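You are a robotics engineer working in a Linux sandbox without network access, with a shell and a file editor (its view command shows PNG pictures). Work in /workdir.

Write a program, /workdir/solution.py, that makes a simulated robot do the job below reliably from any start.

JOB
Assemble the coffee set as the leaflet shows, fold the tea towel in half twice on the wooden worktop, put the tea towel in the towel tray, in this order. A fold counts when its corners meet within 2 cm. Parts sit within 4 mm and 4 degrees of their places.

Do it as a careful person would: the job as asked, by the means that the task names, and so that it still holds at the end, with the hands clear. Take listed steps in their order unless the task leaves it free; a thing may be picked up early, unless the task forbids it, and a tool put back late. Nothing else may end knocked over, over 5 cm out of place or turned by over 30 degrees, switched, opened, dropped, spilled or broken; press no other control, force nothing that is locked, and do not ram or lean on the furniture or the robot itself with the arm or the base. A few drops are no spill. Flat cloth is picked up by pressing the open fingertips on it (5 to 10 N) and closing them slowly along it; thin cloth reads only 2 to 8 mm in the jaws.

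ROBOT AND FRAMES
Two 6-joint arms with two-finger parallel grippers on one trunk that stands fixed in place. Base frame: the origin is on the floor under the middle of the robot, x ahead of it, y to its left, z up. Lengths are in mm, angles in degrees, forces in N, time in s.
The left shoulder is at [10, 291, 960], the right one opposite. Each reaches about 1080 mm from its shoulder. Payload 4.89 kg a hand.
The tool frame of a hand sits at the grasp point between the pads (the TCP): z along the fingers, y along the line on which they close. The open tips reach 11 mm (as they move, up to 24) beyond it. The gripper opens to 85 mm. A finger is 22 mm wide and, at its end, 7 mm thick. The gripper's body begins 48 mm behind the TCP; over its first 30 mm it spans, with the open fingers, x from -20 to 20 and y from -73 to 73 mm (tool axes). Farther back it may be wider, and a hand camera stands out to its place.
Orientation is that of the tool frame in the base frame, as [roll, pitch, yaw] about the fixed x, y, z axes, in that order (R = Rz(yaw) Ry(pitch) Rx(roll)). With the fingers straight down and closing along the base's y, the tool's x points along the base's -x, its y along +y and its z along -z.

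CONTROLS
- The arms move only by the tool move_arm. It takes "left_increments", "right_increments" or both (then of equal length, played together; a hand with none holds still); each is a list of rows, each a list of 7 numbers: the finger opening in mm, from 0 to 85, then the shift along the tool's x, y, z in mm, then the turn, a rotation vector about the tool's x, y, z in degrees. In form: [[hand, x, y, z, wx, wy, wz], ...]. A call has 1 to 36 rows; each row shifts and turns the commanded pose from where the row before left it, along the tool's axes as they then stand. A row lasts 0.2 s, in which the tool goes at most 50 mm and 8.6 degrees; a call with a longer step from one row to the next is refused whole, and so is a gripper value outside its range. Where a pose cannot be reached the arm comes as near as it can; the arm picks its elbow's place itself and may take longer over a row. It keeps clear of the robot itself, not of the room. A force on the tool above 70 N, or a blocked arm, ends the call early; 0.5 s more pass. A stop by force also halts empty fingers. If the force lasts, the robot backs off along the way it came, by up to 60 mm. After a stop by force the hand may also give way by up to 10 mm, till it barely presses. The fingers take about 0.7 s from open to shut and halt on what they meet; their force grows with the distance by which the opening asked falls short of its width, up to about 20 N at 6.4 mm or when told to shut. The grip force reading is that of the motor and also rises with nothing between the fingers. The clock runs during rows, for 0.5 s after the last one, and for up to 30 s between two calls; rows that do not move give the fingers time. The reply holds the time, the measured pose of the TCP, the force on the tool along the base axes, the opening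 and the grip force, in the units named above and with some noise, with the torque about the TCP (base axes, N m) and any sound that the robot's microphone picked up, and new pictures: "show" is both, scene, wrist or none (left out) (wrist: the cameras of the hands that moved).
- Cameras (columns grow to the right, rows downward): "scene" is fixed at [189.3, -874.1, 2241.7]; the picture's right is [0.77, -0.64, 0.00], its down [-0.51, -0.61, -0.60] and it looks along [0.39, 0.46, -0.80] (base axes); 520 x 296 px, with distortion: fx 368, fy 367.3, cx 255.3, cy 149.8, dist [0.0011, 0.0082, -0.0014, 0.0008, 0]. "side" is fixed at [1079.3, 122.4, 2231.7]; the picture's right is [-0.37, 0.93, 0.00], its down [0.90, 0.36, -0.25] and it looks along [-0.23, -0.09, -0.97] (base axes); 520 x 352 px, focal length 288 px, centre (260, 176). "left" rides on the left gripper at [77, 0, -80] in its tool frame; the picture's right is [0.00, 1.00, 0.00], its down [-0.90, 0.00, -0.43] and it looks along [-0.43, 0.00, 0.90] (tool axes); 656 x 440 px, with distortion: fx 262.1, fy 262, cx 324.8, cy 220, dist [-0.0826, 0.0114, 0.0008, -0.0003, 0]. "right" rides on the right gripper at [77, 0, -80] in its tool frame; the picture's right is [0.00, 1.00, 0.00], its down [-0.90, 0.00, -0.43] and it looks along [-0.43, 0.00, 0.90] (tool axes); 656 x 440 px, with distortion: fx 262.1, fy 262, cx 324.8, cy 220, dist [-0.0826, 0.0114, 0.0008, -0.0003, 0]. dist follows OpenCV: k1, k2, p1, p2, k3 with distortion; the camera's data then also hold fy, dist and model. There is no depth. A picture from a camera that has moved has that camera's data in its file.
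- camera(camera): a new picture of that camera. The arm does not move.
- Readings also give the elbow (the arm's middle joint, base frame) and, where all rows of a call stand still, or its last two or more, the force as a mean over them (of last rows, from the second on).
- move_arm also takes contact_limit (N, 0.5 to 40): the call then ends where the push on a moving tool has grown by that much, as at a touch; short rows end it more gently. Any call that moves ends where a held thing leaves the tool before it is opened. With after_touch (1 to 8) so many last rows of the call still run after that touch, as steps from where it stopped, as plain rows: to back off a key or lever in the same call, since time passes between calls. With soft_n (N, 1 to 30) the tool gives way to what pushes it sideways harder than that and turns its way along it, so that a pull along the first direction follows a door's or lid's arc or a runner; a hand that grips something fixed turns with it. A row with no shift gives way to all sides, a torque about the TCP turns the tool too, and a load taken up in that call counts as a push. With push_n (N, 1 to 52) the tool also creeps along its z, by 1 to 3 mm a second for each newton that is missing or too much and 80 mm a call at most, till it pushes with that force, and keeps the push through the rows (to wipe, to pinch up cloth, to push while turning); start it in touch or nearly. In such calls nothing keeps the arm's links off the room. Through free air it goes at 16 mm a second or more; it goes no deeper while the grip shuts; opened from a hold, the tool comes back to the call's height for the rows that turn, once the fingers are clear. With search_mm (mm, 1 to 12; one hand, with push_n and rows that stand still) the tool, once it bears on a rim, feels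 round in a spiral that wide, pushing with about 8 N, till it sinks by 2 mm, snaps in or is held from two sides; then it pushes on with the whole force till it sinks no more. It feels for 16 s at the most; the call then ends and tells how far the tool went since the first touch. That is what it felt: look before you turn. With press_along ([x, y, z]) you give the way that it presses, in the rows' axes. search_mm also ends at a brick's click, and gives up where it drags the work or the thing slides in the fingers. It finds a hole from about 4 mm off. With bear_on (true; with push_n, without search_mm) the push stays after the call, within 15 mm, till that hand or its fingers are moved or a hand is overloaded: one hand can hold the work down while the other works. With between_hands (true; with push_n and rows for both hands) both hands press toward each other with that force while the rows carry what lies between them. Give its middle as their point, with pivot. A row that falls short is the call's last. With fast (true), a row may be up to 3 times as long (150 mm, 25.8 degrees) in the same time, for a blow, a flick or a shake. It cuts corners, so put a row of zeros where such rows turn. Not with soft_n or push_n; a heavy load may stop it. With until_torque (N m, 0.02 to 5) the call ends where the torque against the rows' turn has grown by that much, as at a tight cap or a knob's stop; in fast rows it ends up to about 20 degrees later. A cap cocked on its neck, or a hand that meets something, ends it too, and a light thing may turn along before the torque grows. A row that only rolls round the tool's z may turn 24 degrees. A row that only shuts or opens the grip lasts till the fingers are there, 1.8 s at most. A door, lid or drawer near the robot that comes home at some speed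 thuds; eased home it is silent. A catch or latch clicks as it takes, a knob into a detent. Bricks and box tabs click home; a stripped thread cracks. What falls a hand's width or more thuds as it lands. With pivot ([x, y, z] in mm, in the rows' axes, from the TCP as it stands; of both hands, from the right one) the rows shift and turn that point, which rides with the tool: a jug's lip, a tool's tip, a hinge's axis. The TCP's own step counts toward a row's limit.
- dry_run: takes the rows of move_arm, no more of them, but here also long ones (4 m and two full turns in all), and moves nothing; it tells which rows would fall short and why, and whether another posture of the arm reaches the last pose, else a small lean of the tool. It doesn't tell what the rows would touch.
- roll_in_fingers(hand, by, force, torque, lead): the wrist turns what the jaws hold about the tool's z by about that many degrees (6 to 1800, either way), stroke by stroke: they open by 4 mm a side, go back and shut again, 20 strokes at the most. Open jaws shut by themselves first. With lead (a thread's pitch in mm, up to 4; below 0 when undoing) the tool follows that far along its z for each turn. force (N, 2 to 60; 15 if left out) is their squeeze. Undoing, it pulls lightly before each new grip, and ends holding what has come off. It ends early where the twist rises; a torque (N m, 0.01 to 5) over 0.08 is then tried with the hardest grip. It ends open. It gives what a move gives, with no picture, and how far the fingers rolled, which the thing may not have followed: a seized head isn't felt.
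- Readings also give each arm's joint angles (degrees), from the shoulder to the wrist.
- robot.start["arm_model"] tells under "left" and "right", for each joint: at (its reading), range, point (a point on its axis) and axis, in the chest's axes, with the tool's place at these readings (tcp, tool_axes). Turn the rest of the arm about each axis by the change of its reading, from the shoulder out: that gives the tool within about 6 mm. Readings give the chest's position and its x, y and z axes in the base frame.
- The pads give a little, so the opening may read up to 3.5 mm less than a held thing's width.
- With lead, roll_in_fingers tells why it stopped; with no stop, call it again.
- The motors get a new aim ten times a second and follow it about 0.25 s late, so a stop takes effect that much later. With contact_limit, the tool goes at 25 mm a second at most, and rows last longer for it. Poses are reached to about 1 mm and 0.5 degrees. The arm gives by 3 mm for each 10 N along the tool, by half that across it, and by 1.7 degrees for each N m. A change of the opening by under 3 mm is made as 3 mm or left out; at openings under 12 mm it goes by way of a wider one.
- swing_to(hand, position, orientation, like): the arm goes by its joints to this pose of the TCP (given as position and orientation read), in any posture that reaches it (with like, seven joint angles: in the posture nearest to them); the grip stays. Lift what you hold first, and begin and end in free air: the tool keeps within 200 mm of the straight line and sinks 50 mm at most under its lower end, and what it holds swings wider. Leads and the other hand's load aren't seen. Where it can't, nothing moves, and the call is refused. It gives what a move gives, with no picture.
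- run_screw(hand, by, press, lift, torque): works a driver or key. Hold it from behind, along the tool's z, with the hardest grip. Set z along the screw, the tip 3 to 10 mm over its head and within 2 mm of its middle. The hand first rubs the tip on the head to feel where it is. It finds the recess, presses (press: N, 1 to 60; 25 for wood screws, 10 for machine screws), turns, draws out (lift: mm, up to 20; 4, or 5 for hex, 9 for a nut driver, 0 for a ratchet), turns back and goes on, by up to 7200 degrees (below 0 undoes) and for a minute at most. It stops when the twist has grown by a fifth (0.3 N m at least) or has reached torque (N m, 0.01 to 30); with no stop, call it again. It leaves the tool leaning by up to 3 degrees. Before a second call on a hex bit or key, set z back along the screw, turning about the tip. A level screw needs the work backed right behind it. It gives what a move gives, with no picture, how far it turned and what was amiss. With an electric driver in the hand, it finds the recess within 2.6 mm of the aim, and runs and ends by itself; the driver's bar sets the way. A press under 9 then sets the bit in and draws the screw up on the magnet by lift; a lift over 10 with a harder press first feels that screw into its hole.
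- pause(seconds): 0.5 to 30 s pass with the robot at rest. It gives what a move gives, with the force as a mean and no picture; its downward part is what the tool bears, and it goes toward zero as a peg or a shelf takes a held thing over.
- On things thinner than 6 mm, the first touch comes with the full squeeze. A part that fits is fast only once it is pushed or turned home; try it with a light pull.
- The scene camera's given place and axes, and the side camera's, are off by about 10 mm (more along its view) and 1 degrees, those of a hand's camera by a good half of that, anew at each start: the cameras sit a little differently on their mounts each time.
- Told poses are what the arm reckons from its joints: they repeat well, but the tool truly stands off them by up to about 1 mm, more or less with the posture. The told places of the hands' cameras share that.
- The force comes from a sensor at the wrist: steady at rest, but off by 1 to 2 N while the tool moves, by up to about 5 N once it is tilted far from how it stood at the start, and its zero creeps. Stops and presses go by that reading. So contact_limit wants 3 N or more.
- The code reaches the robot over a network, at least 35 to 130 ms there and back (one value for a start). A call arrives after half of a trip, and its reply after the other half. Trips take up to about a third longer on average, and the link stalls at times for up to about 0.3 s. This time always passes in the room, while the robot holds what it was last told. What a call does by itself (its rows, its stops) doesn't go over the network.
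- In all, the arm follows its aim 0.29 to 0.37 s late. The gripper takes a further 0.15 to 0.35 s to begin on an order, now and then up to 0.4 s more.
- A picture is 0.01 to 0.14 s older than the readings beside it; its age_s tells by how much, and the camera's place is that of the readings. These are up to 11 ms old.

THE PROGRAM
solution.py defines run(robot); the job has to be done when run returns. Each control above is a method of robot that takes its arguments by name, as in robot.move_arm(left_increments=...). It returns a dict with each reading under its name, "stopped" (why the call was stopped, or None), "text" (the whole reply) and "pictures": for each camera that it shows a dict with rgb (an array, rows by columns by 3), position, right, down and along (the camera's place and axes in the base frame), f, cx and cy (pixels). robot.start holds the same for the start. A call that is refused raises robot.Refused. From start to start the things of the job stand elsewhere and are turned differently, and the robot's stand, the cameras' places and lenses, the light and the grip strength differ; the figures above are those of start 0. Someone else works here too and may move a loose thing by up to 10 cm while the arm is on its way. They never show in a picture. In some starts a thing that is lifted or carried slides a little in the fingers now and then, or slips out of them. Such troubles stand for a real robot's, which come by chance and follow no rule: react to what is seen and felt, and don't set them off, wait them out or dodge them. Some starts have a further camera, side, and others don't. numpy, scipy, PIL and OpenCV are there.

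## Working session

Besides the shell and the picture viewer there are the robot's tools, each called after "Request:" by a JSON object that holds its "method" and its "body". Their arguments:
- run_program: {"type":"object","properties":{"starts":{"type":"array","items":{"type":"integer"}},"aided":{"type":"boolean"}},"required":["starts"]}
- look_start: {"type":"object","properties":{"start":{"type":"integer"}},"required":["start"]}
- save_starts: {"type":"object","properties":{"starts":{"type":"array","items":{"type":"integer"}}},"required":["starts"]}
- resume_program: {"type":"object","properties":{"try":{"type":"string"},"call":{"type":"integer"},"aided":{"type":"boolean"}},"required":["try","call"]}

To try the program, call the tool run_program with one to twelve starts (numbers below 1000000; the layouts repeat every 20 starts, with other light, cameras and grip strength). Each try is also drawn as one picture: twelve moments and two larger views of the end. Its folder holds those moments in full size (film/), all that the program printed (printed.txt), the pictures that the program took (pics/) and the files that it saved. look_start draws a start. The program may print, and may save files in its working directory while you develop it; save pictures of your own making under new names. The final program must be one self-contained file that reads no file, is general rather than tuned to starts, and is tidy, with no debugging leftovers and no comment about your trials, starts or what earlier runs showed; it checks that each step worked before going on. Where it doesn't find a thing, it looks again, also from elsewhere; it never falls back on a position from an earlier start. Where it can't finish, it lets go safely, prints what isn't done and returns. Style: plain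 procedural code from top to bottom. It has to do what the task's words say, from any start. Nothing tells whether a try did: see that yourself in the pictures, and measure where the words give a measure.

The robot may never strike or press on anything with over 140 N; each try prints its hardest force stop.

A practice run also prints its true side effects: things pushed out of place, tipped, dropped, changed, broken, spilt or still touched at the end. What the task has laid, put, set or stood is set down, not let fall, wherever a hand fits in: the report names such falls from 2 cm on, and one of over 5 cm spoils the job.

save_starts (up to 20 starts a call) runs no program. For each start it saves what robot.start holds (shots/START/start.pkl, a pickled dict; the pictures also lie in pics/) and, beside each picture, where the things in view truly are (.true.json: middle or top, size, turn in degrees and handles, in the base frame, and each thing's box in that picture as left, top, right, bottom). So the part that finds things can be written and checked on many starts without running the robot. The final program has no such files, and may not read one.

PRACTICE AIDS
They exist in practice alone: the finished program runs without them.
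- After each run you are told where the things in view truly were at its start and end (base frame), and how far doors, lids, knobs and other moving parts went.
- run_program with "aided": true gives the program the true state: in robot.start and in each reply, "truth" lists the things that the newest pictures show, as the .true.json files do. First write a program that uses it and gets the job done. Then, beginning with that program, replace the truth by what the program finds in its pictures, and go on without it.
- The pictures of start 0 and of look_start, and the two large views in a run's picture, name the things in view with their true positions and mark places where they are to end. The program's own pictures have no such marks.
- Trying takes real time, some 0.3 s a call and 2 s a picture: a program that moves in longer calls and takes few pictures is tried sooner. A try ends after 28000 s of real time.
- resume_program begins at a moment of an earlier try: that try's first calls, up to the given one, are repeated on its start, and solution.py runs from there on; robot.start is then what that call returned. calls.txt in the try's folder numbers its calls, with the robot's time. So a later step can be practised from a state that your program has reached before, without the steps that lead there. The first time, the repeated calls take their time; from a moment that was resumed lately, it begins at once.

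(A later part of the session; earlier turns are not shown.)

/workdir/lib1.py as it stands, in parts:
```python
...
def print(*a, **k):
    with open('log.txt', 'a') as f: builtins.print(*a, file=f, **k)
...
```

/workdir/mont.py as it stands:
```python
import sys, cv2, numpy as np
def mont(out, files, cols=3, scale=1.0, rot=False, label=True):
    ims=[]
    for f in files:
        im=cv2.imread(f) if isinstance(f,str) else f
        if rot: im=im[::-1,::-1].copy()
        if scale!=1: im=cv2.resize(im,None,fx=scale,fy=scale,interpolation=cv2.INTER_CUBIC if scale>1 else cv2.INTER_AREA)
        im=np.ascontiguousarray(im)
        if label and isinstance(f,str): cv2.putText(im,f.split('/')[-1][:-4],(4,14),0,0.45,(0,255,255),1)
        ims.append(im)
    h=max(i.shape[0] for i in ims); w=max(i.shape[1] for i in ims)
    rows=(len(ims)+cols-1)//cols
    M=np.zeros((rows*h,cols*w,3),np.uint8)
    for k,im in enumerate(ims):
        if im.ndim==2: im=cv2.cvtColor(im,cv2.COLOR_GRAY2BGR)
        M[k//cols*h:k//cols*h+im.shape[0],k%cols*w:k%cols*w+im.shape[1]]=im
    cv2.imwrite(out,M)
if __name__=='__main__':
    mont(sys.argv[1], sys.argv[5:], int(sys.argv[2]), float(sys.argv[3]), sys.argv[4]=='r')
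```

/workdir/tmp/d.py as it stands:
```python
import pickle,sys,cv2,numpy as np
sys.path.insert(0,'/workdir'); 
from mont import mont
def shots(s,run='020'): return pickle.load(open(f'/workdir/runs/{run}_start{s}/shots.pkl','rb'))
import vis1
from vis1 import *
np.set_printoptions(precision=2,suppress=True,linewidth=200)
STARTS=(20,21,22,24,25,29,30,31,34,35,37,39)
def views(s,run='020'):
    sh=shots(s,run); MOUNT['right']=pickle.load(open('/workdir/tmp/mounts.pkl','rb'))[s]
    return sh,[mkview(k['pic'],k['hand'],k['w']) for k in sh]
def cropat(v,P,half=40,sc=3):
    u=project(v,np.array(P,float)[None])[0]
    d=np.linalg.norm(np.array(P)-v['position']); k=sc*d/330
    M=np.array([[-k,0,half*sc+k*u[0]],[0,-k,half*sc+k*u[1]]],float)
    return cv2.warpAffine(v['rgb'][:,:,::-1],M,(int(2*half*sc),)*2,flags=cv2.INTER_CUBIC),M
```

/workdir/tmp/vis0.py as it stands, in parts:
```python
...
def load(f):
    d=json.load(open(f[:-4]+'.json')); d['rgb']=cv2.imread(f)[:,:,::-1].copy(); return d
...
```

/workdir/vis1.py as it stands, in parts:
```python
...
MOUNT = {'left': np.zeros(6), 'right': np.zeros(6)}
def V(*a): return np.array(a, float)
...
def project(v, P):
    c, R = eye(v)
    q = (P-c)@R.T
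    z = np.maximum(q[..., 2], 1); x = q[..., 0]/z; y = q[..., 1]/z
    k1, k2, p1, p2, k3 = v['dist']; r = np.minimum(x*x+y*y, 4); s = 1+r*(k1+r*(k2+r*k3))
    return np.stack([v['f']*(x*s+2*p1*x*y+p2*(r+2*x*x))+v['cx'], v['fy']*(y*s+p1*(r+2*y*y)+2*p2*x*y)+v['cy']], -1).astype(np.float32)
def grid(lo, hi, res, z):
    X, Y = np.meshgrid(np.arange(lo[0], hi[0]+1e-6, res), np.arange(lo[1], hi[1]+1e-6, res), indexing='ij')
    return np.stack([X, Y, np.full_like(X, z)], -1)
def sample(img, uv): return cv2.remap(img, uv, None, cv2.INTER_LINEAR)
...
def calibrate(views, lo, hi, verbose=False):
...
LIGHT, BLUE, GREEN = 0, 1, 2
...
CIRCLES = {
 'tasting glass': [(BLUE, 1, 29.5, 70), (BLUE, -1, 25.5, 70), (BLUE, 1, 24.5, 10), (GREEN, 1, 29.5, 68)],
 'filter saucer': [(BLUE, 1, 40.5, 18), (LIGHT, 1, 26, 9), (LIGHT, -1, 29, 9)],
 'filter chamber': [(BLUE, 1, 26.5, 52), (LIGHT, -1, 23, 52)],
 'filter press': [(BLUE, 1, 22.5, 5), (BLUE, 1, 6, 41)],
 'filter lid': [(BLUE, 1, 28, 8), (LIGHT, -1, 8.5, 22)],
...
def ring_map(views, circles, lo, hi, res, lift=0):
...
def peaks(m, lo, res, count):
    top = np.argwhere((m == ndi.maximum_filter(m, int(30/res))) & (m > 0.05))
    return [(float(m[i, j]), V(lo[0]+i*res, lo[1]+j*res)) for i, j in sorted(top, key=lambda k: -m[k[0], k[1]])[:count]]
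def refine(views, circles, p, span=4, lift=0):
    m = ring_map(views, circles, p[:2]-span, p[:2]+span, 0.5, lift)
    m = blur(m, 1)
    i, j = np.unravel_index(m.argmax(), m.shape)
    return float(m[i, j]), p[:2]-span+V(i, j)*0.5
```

```bash
cd /workdir; cat > tmp/t6.py <<'E'
import sys,time; sys.path.insert(0,'tmp')
from d import *
for s in STARTS:
    sh,vs=views(s); out=[]
    for mode in (0,1):
      if mode: 
        calibrate(vs[:5]+[v for k,v in zip(sh,vs) if k['tag'].startswith(('hover','e0'))],(570,-650),(1010,300))
      out=[]
      for k,v in zip(sh,vs):
        if k['tag'].startswith('hover'):
            n=k['tag'][6:]; c=V(*k['truth'][n]['centre'])
            sc,p=refine([v],CIRCLES[n],c,5); sc2,p2=refine(vs[:5],CIRCLES[n],c,5)
            out.append('%s %.2f (%+.1f,%+.1f|%+.1f,%+.1f)'%(n.split()[-1][:3],sc,*(p-c[:2]),*(p2-c[:2])))
      print(s,' '.join(out),MOUNT['right'])
E
python3 tmp/t6.py
```

```text
20 gla 0.59 (+0.5,+2.0|+0.5,+2.0) sau 0.80 (+0.0,+1.5|-0.5,+2.0) cha 0.79 (+0.0,+1.5|+0.5,+2.0) pre 0.85 (+0.0,+1.5|+0.0,+2.0) lid 0.91 (+0.0,+1.0|+0.0,+1.0) pot 0.89 (-0.5,+1.5|-1.0,+2.0) [ 7.38  3.24  4.92  0.67 -0.31 -0.08]
20 gla 0.59 (+0.5,+2.5|+0.0,+2.0) sau 0.80 (+0.0,+2.0|+0.0,+1.5) cha 0.78 (+0.0,+2.0|+0.0,+2.0) pre 0.85 (+0.0,+1.5|+0.0,+2.0) lid 0.91 (+0.0,+1.0|+0.0,+1.0) pot 0.89 (-1.0,+1.5|-1.0,+2.0) [ 7.56  2.9   4.57  0.74 -0.27 -0.09]
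21 gla 0.67 (+0.5,-1.0|+0.5,-1.0) sau 0.79 (-0.5,-1.5|+0.0,-1.0) cha 0.75 (+0.5,-1.0|+1.5,-0.5) pre 0.87 (+0.0,+0.0|+0.5,-0.5) lid 0.93 (+1.0,-1.0|+1.0,-1.0) pot 0.91 (+0.5,-0.5|+1.0,-0.5) [2.22 2.78 2.88 0.11 0.23 0.02]
21 gla 0.67 (+1.0,-1.0|+1.0,-1.0) sau 0.79 (+0.0,-1.0|+0.5,-0.5) cha 0.75 (+1.5,-0.5|+1.5,-1.0) pre 0.87 (+0.5,+0.0|+1.0,-0.5) lid 0.93 (+1.5,-0.5|+1.5,-1.0) pot 0.91 (+1.0,-0.5|+1.0,-0.5) [ 2.32  3.81  3.27 -0.02  0.25  0.01]
22 gla 0.62 (+1.0,+1.0|+0.5,+0.5) sau 0.86 (+0.0,+0.5|+0.0,+0.5) cha 0.88 (+0.5,+0.5|+1.0,+0.5) pre 0.85 (+0.5,+1.0|+1.0,+1.5) lid 0.92 (+0.5,+1.0|+1.5,+0.5) pot 0.93 (+0.5,+0.5|+1.0,+0.5) [ 1.66  7.89  6.49 -0.53  0.37 -0.03]
22 gla 0.61 (+1.0,+1.0|+0.5,+1.0) sau 0.86 (+0.0,+0.5|+0.0,+0.5) cha 0.89 (+1.0,+0.5|+1.0,+0.5) pre 0.85 (+1.0,+1.0|+1.0,+1.5) lid 0.92 (+1.0,+1.0|+1.5,+0.5) pot 0.93 (+1.0,+0.5|+1.0,+0.5) [ 1.53  8.32  6.47 -0.59  0.35 -0.03]
24 gla 0.62 (+1.0,+0.5|+0.0,+0.0) sau 0.76 (+0.5,+0.0|+0.5,-0.5) cha 0.66 (+1.0,-0.5|+0.5,-0.5) pre 0.83 (+0.5,+0.5|+0.5,+0.5) lid 0.87 (+1.5,+0.5|+1.0,+0.5) pot 0.85 (+1.5,+0.5|+1.0,+0.5) [-3.47 -1.13 12.64 -0.59  0.01 -0.62]
24 gla 0.62 (+1.0,+0.0|+0.5,+0.0) sau 0.77 (+0.5,+0.0|+0.5,-0.5) cha 0.65 (+1.0,-0.5|+0.5,-0.5) pre 0.83 (+0.5,+0.5|+0.5,+0.5) lid 0.87 (+1.5,+0.5|+1.0,+1.0) pot 0.87 (+1.0,+0.5|+1.0,+0.5) [-3.53 -1.47 12.42 -0.53 -0.   -0.65]
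25 gla 0.67 (-1.5,-1.0|-1.0,-1.0) sau 0.79 (-1.5,-1.0|-0.5,-1.5) cha 0.69 (-1.0,-0.5|-0.5,-1.0) pre 0.83 (-0.5,-1.5|+0.0,-2.0) lid 0.88 (-0.5,-1.0|-0.5,-1.5) pot 0.84 (-1.5,-1.0|-1.0,-1.5) [ 1.31 -7.36  6.29  0.63  0.31 -0.07]
25 gla 0.67 (-1.0,-1.5|-1.0,-1.0) sau 0.78 (-1.0,-1.0|-0.5,-1.0) cha 0.71 (-0.5,-0.5|-0.5,-1.0) pre 0.82 (+0.0,-1.5|+0.0,-1.5) lid 0.88 (+0.0,-1.0|+0.0,-1.5) pot 0.83 (-0.5,-1.0|-0.5,-1.5) [ 1.27 -6.55  6.87  0.52  0.31 -0.11]
29 gla 0.53 (+0.5,-0.5|-2.5,-0.5) sau 0.78 (+0.5,-1.5|+0.5,-2.0) cha 0.68 (+1.0,-1.0|+1.5,-2.0) pre 0.86 (+1.0,-0.5|+1.0,-1.0) lid 0.83 (+2.0,-1.5|+1.5,-1.5) pot 0.88 (+1.0,-0.5|+1.0,-1.0) [ 0.9  -5.05 12.71 -0.42  0.13  0.29]
29 gla 0.53 (+0.5,-1.0|-2.5,+0.0) sau 0.76 (+1.0,-1.5|+0.5,-1.5) cha 0.68 (+1.5,-1.0|+1.5,-2.0) pre 0.85 (+1.0,-0.5|+1.0,-1.0) lid 0.83 (+2.5,-1.5|+1.5,-1.5) pot 0.88 (+1.0,-1.0|+1.0,-1.0) [ 0.46 -4.74 12.98 -0.45  0.06  0.27]
30 gla 0.57 (+0.0,-1.0|+0.5,-0.5) sau 0.85 (-0.5,-1.0|+0.5,-1.5) cha 0.86 (+0.5,-1.0|+1.0,-1.0) pre 0.86 (+1.0,-0.5|+1.5,-1.0) lid 0.93 (+0.0,-1.0|+0.5,-1.5) pot 0.93 (+0.5,-1.5|+1.5,-1.5) [ 4.43  0.39  0.12 -0.33  0.34  0.14]
30 gla 0.57 (+0.5,-1.0|+0.5,-1.0) sau 0.85 (+0.0,-1.0|+0.5,-1.5) cha 0.86 (+1.0,-1.5|+1.0,-1.5) pre 0.86 (+1.5,-0.5|+1.5,-1.0) lid 0.93 (+0.5,-1.0|+0.5,-1.5) pot 0.93 (+1.0,-1.5|+1.5,-1.5) [ 4.23  1.1   0.33 -0.43  0.31  0.12]
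31 gla 0.65 (-2.0,-0.5|-2.5,-1.0) sau 0.86 (-1.5,+0.0|-1.0,+0.0) cha 0.84 (-2.0,+0.0|-1.5,-0.5) pre 0.85 (-1.0,+0.0|-1.0,-0.5) lid 0.93 (-1.0,-0.5|-1.5,-1.0) pot 0.92 (-1.5,-0.5|-1.5,-1.0) [-2.65  1.56  3.12  0.09 -0.65  0.04]
31 gla 0.65 (-2.0,-0.5|-2.5,-0.5) sau 0.87 (-1.5,-0.5|-1.0,-0.5) cha 0.82 (-2.0,+0.0|-1.5,-0.5) pre 0.85 (-1.0,-0.5|-1.0,-0.5) lid 0.93 (-1.0,-0.5|-1.5,-1.0) pot 0.93 (-1.5,-0.5|-1.5,-1.5) [-2.82  1.61  2.85  0.09 -0.67  0.05]
34 gla 0.54 (-0.5,+0.0|-0.5,-0.5) sau 0.81 (-1.0,+0.5|-0.5,+0.0) cha 0.81 (+0.0,+0.0|+0.5,-0.5) pre 0.84 (+0.0,+0.0|+0.0,+0.5) lid 0.90 (+0.5,+0.0|+0.5,-0.5) pot 0.90 (+0.0,+0.5|+0.5,+0.5) [ 1.1  -1.56 -8.43  0.42 -0.59  0.45]
34 gla 0.53 (-0.5,+0.0|-0.5,-0.5) sau 0.81 (-0.5,+0.0|-0.5,+0.0) cha 0.80 (+0.0,+0.0|+0.0,-0.5) pre 0.84 (+0.0,+0.0|+0.0,+0.0) lid 0.90 (+0.5,+0.0|+0.5,-0.5) pot 0.90 (+0.0,+0.5|+0.5,+0.5) [ 1.01 -1.43 -8.76  0.39 -0.6   0.47]
35 gla 0.62 (+1.0,+0.0|+1.0,+0.0) sau 0.80 (+0.0,-0.5|+0.5,-1.0) cha 0.71 (+0.0,+0.0|+0.5,-0.5) pre 0.86 (+1.0,+0.0|+0.5,-0.5) lid 0.22 (+1.5,+0.0|+1.0,+0.0) pot 0.90 (+0.5,+0.5|+0.5,+0.0) [ 7.35 -4.26 -7.76  0.23 -0.4   0.38]
35 gla 0.62 (+1.0,+0.0|+1.0,+0.0) sau 0.79 (+0.0,-0.5|+0.0,-0.5) cha 0.73 (+0.0,+0.0|+0.0,-0.5) pre 0.86 (+1.0,+0.0|+0.5,-0.5) lid 0.22 (+1.5,+0.5|+1.0,+0.0) pot 0.89 (+0.5,+0.5|+1.0,+0.0) [ 7.43 -4.24 -7.3   0.23 -0.38  0.34]
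37 gla 0.65 (+0.5,+0.0|+0.5,-0.5) sau 0.81 (+0.5,+0.5|+0.5,+0.0) cha 0.83 (+1.0,+0.0|+1.0,+0.0) pre 0.86 (+1.5,+0.0|+1.5,+0.0) lid 0.88 (+1.0,+0.0|+1.0,-0.5) pot 0.90 (+0.5,+0.5|+1.0,+0.5) [ 7.1  -0.6   9.34 -0.44 -0.08 -0.29]
37 gla 0.65 (+0.5,+0.0|+0.5,-0.5) sau 0.82 (+0.5,+0.5|+0.5,+0.0) cha 0.81 (+1.5,+0.0|+1.0,+0.0) pre 0.86 (+1.5,+0.0|+1.5,-0.5) lid 0.88 (+1.0,+0.0|+1.0,-0.5) pot 0.90 (+1.0,+0.5|+1.0,+0.5) [ 7.18 -0.28  9.11 -0.48 -0.06 -0.28]
39 gla 0.62 (+1.0,+1.0|+0.5,+0.0) sau 0.80 (+0.5,+1.0|+0.5,+0.5) cha 0.68 (+1.0,+1.0|+1.0,+0.5) pre 0.86 (+2.0,-0.5|+0.5,-0.5) lid 0.92 (+1.0,+0.5|+0.5,+0.0) pot 0.90 (+0.0,+0.5|+0.0,+0.0) [ 0.91  4.23  3.73  0.27  0.42 -0.07]
39 gla 0.62 (+0.5,+1.0|+0.5,+0.5) sau 0.80 (+0.0,+0.5|+0.5,+0.5) cha 0.69 (+0.5,+0.5|+1.0,+0.5) pre 0.86 (+1.0,-0.5|+0.5,-0.5) lid 0.91 (+0.5,+0.0|+0.5,+0.0) pot 0.89 (-0.5,+0.0|+0.0,+0.0) [ 0.53  3.49  3.53  0.38  0.37 -0.11]
```

```bash
cd /workdir; python3 - <<'E'
import json,glob,pickle,numpy as np
for s in range(20):
    T={}
    for f in glob.glob(f'shots/{s}/**/*.true.json',recursive=True):
        d=json.load(open(f))
        for t in (d if isinstance(d,list) else d.get('things',[])): T[t['name']]=t
    st=pickle.load(open(f'shots/{s}/start.pkl','rb'))
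    w=T['wooden worktop']; l=T.get('coffee set leaflet',{}); b=T.get('serving board',{}); tw=T.get('tea towel',{})
    print(s,'top',w['top'][:2],w['yaw'],'leaf',l.get('centre'),l.get('yaw'),'board',b.get('centre',[0,0])[:2],b.get('yaw'),'c0',tw.get('own_corners',[[0,0]])[0][:2],'L',np.round(st['left_position']),'R',np.round(st['right_position']),st['chest position'])
print(T.keys())
E
```

```text
0 top [890.0, -9.0] -90.0 leaf None None board [790.0, -372.0] -84.0 c0 [720.0, -110.0] L [ 459.  121. 1197.] R [ 377. -662. 1146.] [0.2, -0.2, 960.2]
1 top [890.0, 41.0] -90.0 leaf None None board [823.0, -336.0] -90.0 c0 [650.0, -93.0] L [ 467.   84. 1150.] R [ 481. -289. 1214.] [0.1, 0.0, 960.1]
2 top [890.0, -59.0] -90.0 leaf None None board [737.0, -395.0] -85.0 c0 [659.0, -161.0] L [ 380.   78. 1247.] R [ 436. -352. 1204.] [0.0, 0.0, 960.0]
3 top [890.0, 41.0] -90.0 leaf None None board [835.0, -463.0] 2.0 c0 [712.0, -54.0] L [ 466.   91. 1177.] R [ 489. -273. 1164.] [-0.2, -0.2, 960.0]
4 top [890.0, -9.0] -90.0 leaf None None board [862.0, -352.0] 1.0 c0 [712.0, -104.0] L [ 382.   68. 1247.] R [ 577. -399. 1147.] [-0.1, 0.0, 959.9]
5 top [890.0, 41.0] -90.0 leaf None None board [729.0, -168.0] 91.0 c0 [712.0, -54.0] L [ 538.  154. 1167.] R [ 522. -203. 1176.] [-0.1, -0.1, 959.9]
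6 top [890.0, -9.0] -90.0 leaf None None board [795.0, -364.0] -99.0 c0 [712.0, -104.0] L [ 458.  121. 1202.] R [ 528. -334. 1155.] [0.0, -0.1, 959.8]
7 top [890.0, 41.0] -90.0 leaf None None board [767.0, -365.0] -86.0 c0 [712.0, -54.0] L [ 437.  183. 1229.] R [ 499. -257. 1213.] [0.1, 0.1, 960.0]
8 top [890.0, 41.0] -90.0 leaf None None board [720.0, -336.0] -104.0 c0 [708.0, -71.0] L [ 463.  103. 1196.] R [ 460. -320. 1203.] [-0.1, 0.1, 960.3]
9 top [940.0, -9.0] -90.0 leaf None None board [855.0, -398.0] 175.0 c0 [762.0, -104.0] L [ 450.  151. 1209.] R [ 472. -303. 1255.] [-0.0, 0.2, 960.0]
10 top [890.0, 41.0] -90.0 leaf None None board [695.0, -313.0] -161.0 c0 [712.0, -54.0] L [ 524.  200. 1180.] R [ 432. -195. 1243.] [0.1, 0.1, 960.1]
11 top [940.0, -9.0] -90.0 leaf None None board [774.0, -339.0] 169.0 c0 [762.0, -104.0] L [ 467.   83. 1171.] R [ 534. -285. 1218.] [-0.0, -0.1, 959.9]
12 top [890.0, 91.0] -90.0 leaf None None board [812.0, -280.0] 22.0 c0 [712.0, -4.0] L [ 510.  233. 1230.] R [ 494. -266. 1213.] [-0.2, 0.1, 960.0]
13 top [890.0, 41.0] -90.0 leaf None None board [799.0, -251.0] -87.0 c0 [712.0, -54.0] L [ 528.  190. 1171.] R [ 428. -204. 1247.] [0.1, 0.2, 960.1]
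14 top [890.0, 41.0] -90.0 leaf None None board [869.0, -322.0] 18.0 c0 [708.0, -58.0] L [ 444.  170. 1221.] R [ 518. -365. 1202.] [0.0, 0.1, 960.0]
15 top [890.0, -9.0] -90.0 leaf None None board [884.0, -240.0] 105.0 c0 [712.0, -104.0] L [ 533.  172. 1170.] R [ 532. -362. 1178.] [-0.2, -0.1, 960.1]
16 top [890.0, 41.0] -90.0 leaf None None board [785.0, -325.0] -90.0 c0 [712.0, -54.0] L [ 448.  158. 1219.] R [ 479. -291. 1217.] [-0.1, 0.1, 960.2]
17 top [890.0, 91.0] -90.0 leaf None None board [713.0, -225.0] 112.0 c0 [723.0, -19.0] L [ 519.  212. 1214.] R [ 516. -220. 1148.] [-0.2, 0.1, 960.1]
18 top [890.0, 41.0] -90.0 leaf None None board [778.0, -326.0] 173.0 c0 [712.0, -54.0] L [ 522.  204. 1185.] R [ 531. -277. 1187.] [0.0, -0.1, 960.0]
19 top [890.0, 141.0] -90.0 leaf None None board [785.0, -225.0] -90.0 c0 [749.0, 34.0] L [ 487.  277. 1249.] R [ 528. -186. 1146.] [-0.1, -0.1, 960.0]
dict_keys(['serving board', 'tasting glass', 'filter saucer', 'filter chamber', 'filter press', 'filter lid', 'milk pot', 'tea towel', 'wooden worktop', 'towel tray'])
```

```bash
cd /workdir; cat > tmp/t7.py <<'E'
import sys,time; sys.path.insert(0,'tmp')
from d import *
def mosaic(views,lo,hi,res,z):
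    P=grid(lo,hi,res,z); A=[]
    for v in views:
        uv=project(v,P); a=sample(v['rgb'],uv).astype(np.float32); a[sample(v['free'],uv)==0]=np.nan; A.append(a)
    return np.nan_to_num(np.nanmedian(A,0)).astype(np.uint8)
ims=[]
for s in STARTS:
    sh,vs=views(s); l=sh[-1]['truth']['coffee set leaflet']; w=sh[-1]['truth']['wooden worktop']
    print(s,w['top'],l['centre'],l['size'],l['yaw'],sh[-1]['truth']['serving board']['centre'])
    if s in (24,29,31,39): ims.append(mosaic(vs[:5],(530,-720),(1200,560),1.5,910)[::-1,::-1,::-1])
mont('tmp/a.png',ims,2,0.9)
E
python3 tmp/t7.py 2>&1 | grep -v Warn
```

```text
  return np.nan_to_num(np.nanmedian(A,0)).astype(np.uint8)
20 [890.0, -9.0, 910.0] [1074.0, -345.0, 1043.0] [420.0, 193.0, 265.0] -90.0 [790.0, -373.0, 916.0]
21 [890.0, 41.0, 910.0] [1081.0, -299.0, 1043.0] [420.0, 193.0, 265.0] -89.0 [823.0, -336.0, 916.0]
22 [890.0, -59.0, 910.0] [1073.0, -397.0, 1043.0] [420.0, 193.0, 265.0] -90.0 [737.0, -395.0, 916.0]
24 [890.0, -9.0, 910.0] [1067.0, -362.0, 1043.0] [420.0, 193.0, 265.0] -87.0 [862.0, -352.0, 916.0]
25 [890.0, 41.0, 910.0] [1074.0, -313.0, 1043.0] [420.0, 193.0, 265.0] -88.0 [729.0, -168.0, 916.0]
29 [940.0, -9.0, 910.0] [1121.0, -328.0, 1043.0] [420.0, 193.0, 265.0] -90.0 [855.0, -398.0, 916.0]
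30 [890.0, 41.0, 910.0] [1081.0, -284.0, 1043.0] [420.0, 193.0, 265.0] -89.0 [695.0, -312.0, 916.0]
31 [940.0, -9.0, 910.0] [1096.0, -337.0, 1043.0] [420.0, 193.0, 265.0] -89.0 [774.0, -339.0, 916.0]
34 [890.0, 41.0, 910.0] [1076.0, -287.0, 1043.0] [420.0, 193.0, 265.0] -90.0 [867.0, -323.0, 916.0]
35 [890.0, -9.0, 910.0] [1080.0, -354.0, 1043.0] [420.0, 193.0, 265.0] -90.0 [884.0, -240.0, 916.0]
37 [890.0, 91.0, 910.0] [1066.0, -239.0, 1043.0] [420.0, 193.0, 265.0] -90.0 [713.0, -225.0, 916.0]
39 [890.0, 141.0, 910.0] [1064.0, -207.0, 1043.0] [420.0, 193.0, 265.0] -91.0 [785.0, -226.0, 916.0]
```

View /workdir/tmp/a.png

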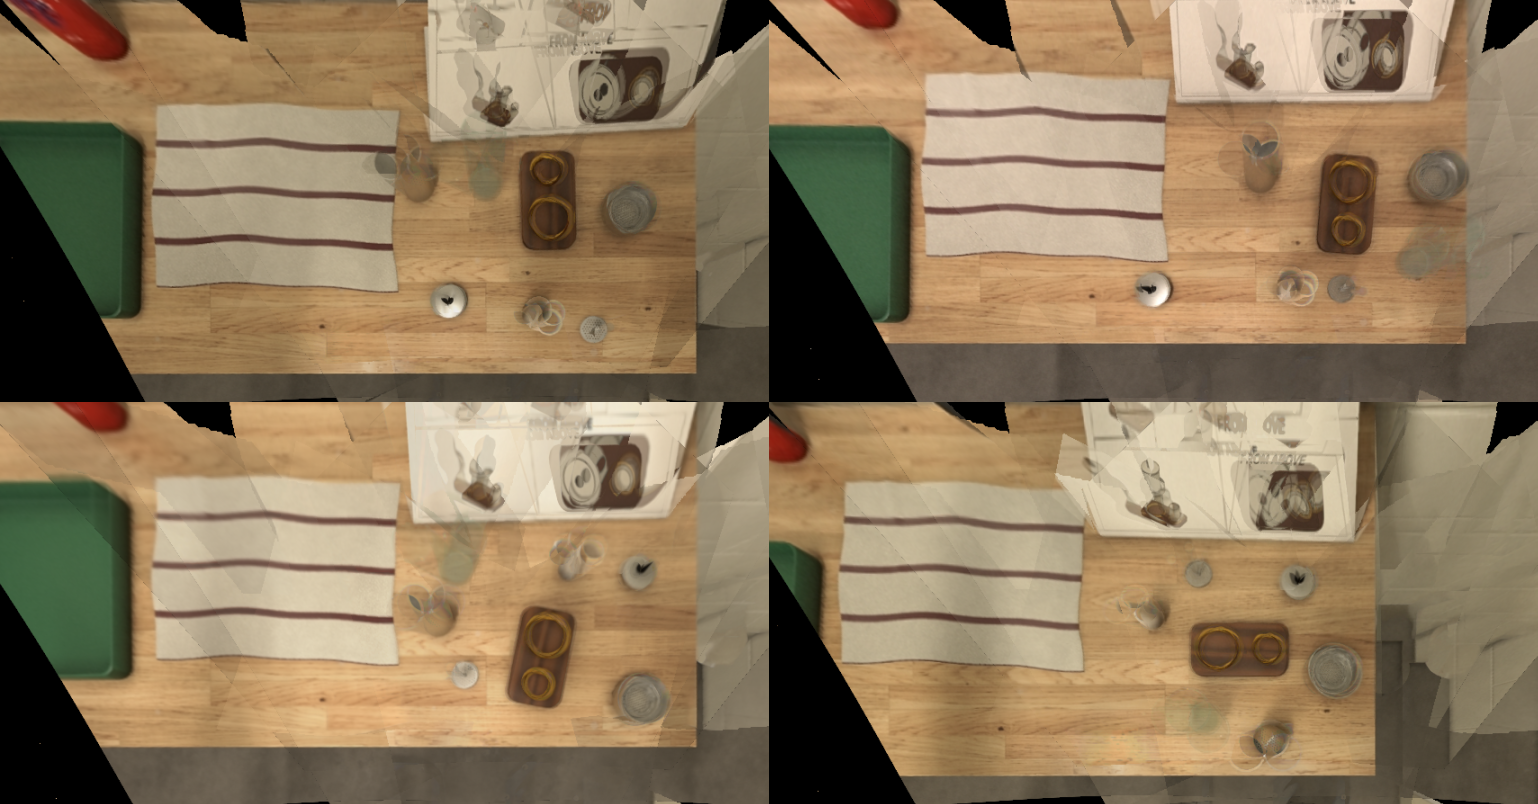

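```bash
cd /workdir; cat > tmp/t8.py <<'E'
import sys,time; sys.path.insert(0,'tmp')
from d import *
SEAT={'tasting glass':8.3,'filter saucer':72,'filter chamber':79.7,'filter press':82.3,'filter lid':125.4,'milk pot':8}
for s in STARTS:
    sh,vs=views(s); out=[]; o2=[]; o3=[]
    b=sh[4]['truth']['serving board']; u=V(np.cos(np.radians(b['yaw'])),np.sin(np.radians(b['yaw'])),0)
    big=refine(vs[:5],CIRCLES['big'],b['centre']-33.5*u)[1]; small=refine(vs[:5],CIRCLES['small'],b['centre']+45.5*u)[1]
    for k,v in zip(sh,vs):
        n=k['tag'].split(' ',1)[-1]
        if k['tag'].startswith('after'):
            a=small if n=='milk pot' else big
            C=CIRCLES[n] if n!='filter press' else [(LIGHT,1,6,41)]
            sc,p=refine([v],C,a,6,SEAT[n]); out.append('%s %.2f (%+.1f,%+.1f)'%(n.split()[-1][:3],sc,*(p-a)))
        if k['tag'].startswith('over'):
            sc,p=refine([v],CIRCLES['big'],big,6); sc2,p2=refine([v],CIRCLES['small'],small,6)
            o2.append('%.2f(%.0f) %.2f(%.0f)'%(sc,np.linalg.norm(p-big),sc2,np.linalg.norm(p2-small)))
        if k['tag'].startswith('hover'):
            worst=0
            for m in list(SEAT)[list(SEAT).index(n):]:
                c=V(*k['truth'][m]['centre'][:2]); lo=c-115
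                for sc,p in peaks(ring_map([v],CIRCLES[m],lo,c+115,1.5),lo,1.5,2):
                    if np.linalg.norm(p-c)>8 and sc>worst: worst=sc; wn=m
            o3.append('%s %.2f'%(wn.split()[-1][:3],worst))
    print(s,' '.join(out)); print('     over',' | '.join(o2)); print('     false',' '.join(o3))
sh,vs=views(31); sh2,vs2=views(24)
mont('tmp/a.png',[cv2.resize(v['rgb'][::-1,::-1,::-1][:330,160:500],None,fx=1,fy=1) for S,W in ((sh,vs),(sh2,vs2)) for t in ('over','after') for k,v in zip(S,W) if k['tag'].startswith(t)],6,0.75)
E
python3 tmp/t8.py
```

```text
20 gla 0.61 (-1.5,+0.5) sau 0.81 (-1.0,-0.5) cha 0.68 (+0.5,+0.0) pre 0.90 (+0.5,-0.5) lid 0.83 (+0.5,-0.5) pot 0.86 (+0.5,-2.0)
     over 0.32(2) 0.56(0) | 0.22(2) 0.60(0) | 0.18(1) 0.62(1) | 0.17(3) 0.75(0) | 0.17(1) 0.75(1) | 0.17(6) 0.24(1)
     false cha 0.29 pre 0.24 cha 0.35 pre 0.41 pot 0.36 pot 0.22
21 gla 0.68 (-2.0,+1.0) sau 0.84 (-2.5,+0.0) cha 0.69 (-1.5,+0.5) pre 0.91 (-1.0,+0.5) lid 0.86 (-1.0,+1.0) pot 0.88 (+0.0,-2.0)
     over 0.38(2) 0.73(0) | 0.19(2) 0.75(0) | 0.21(0) 0.81(0) | 0.18(5) 0.92(0) | 0.17(5) 0.88(0) | 0.19(1) 0.30(2)
     false pre 0.49 sau 0.45 pot 0.28 pre 0.46 pot 0.34 pot 0.29
22 gla 0.68 (+0.0,+0.5) sau 0.89 (+0.0,+1.5) cha 0.77 (+0.5,+0.5) pre 0.94 (-0.5,+1.0) lid 0.87 (+0.5,+1.0) pot 0.93 (-0.5,-1.0)
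     over 0.36(3) 0.80(0) | 0.22(2) 0.75(0) | 0.20(2) 0.85(0) | 0.16(6) 0.92(0) | 0.15(1) 0.92(0) | 0.15(5) 0.29(4)
     false cha 0.37 pre 0.36 pot 0.31 pre 0.41 pot 0.32 pot 0.32
24 gla 0.63 (+0.0,+0.5) sau 0.81 (-1.5,+0.0) cha 0.53 (-1.5,+0.5) pre 0.83 (-0.5,-0.5) lid 0.80 (+0.0,+0.5) pot 0.54 (-4.5,+3.0)
     over 0.33(2) 0.49(3) | 0.20(2) 0.14(4) | 0.16(2) 0.05(3) | 0.16(7) 0.08(7) | 0.17(2) 0.07(2) | 0.07(7) 0.30(4)
     false gla 0.23 pre 0.38 lid 0.24 pre 0.42 lid 0.23 pot 0.33
25 gla 0.69 (-0.5,-0.5) sau 0.80 (-0.5,-1.5) cha 0.63 (-1.0,+0.0) pre 0.88 (+1.0,-0.5) lid 0.82 (+0.5,-0.5) pot 0.81 (+0.5,+2.0)
     over 0.37(0) 0.66(1) | 0.20(3) 0.67(1) | 0.17(2) 0.74(1) | 0.18(2) 0.85(0) | 0.19(3) 0.83(0) | 0.06(4) 0.35(2)
     false pre 0.28 pot 0.46 pre 0.35 pre 0.35 pot 0.37 pot 0.34
29 gla 0.66 (-0.5,+2.0) sau 0.80 (+0.0,+1.5) cha 0.57 (+0.0,+1.5) pre 0.85 (+0.5,-0.5) lid 0.78 (+2.0,+1.5) pot 0.77 (-2.0,+1.5)
     over 0.35(3) 0.49(2) | 0.23(1) 0.51(2) | 0.19(2) 0.58(0) | 0.20(0) 0.69(0) | 0.22(2) 0.68(0) | 0.07(3) 0.33(2)
     false pot 0.39 pre 0.37 cha 0.37 pre 0.36 lid 0.29 pot 0.29
30 gla 0.67 (+1.0,+0.0) sau 0.88 (-0.5,-1.0) cha 0.76 (-0.5,+0.0) pre 0.96 (-0.5,+2.0) lid 0.88 (-0.5,+1.5) pot 0.92 (-2.0,+0.5)
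     over 0.49(0) 0.62(1) | 0.26(3) 0.71(0) | 0.23(2) 0.78(0) | 0.22(1) 0.86(0) | 0.26(1) 0.84(0) | 0.12(4) 0.39(0)
     false pot 0.23 pot 0.34 pre 0.36 pre 0.34 lid 0.26 pot 0.22
31 gla 0.71 (+0.0,+0.0) sau 0.87 (+0.0,-0.5) cha 0.72 (+0.5,+1.0) pre 0.93 (+1.0,-1.5) lid 0.88 (+1.0,+0.5) pot 0.92 (-2.0,+0.5)
     over 0.41(1) 0.53(1) | 0.25(3) 0.57(1) | 0.22(2) 0.65(1) | 0.18(1) 0.71(1) | 0.19(0) 0.72(0) | 0.15(4) 0.33(1)
     false lid 0.41 pot 0.35 lid 0.39 pre 0.42 pot 0.42 pot 0.29
34 gla 0.68 (+0.0,+0.0) sau 0.82 (-2.0,-0.5) cha 0.68 (+0.0,+0.5) pre 0.91 (+0.0,-1.5) lid 0.83 (-1.0,+0.0) pot 0.62 (-2.5,-2.5)
     over 0.44(0) 0.39(0) | 0.21(2) 0.14(4) | 0.17(2) 0.06(4) | 0.21(2) 0.21(4) | 0.21(1) 0.07(6) | 0.08(6) 0.44(4)
     false cha 0.18 pre 0.34 lid 0.43 lid 0.41 lid 0.41 pot 0.27
35 gla 0.69 (+0.5,+2.0) sau 0.73 (+0.0,+1.0) cha 0.53 (-0.5,+2.0) pre 0.09 (+3.5,-5.0) lid 0.14 (-4.0,+0.0) pot 0.82 (+0.0,+2.0)
     over 0.40(1) 0.62(1) | 0.27(2) 0.65(0) | 0.19(2) 0.71(0) | 0.23(2) 0.73(0) | 0.23(2) 0.74(0) | 0.11(4) 0.38(0)
     false pot 0.42 pre 0.41 pot 0.43 pre 0.46 lid 0.35 pot 0.22
37 gla 0.67 (+0.0,-2.0) sau 0.84 (-0.5,-3.0) cha 0.66 (+0.0,-0.5) pre 0.90 (+0.5,-2.0) lid 0.81 (+0.5,-2.0) pot 0.88 (-1.0,+2.0)
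     over 0.36(2) 0.63(1) | 0.20(2) 0.66(1) | 0.17(2) 0.67(1) | 0.21(3) 0.78(1) | 0.21(1) 0.70(0) | 0.08(4) 0.33(2)
     false lid 0.34 lid 0.40 lid 0.31 lid 0.44 pot 0.29 pot 0.24
39 gla 0.12 (+3.0,-2.0) sau 0.06 (+1.5,+0.5) cha 0.08 (-4.0,+2.5) pre 0.17 (+6.0,+4.0) lid 0.16 (+1.0,-4.5) pot 0.83 (-1.0,-2.0)
     over 0.64(1) 0.69(1) | 0.25(2) 0.69(1) | 0.18(5) 0.80(0) | 0.15(3) 0.81(0) | 0.16(4) 0.86(0) | 0.09(6) 0.22(3)
     false cha 0.51 pot 0.42 cha 0.45 pot 0.39 lid 0.36 pot 0.27
```

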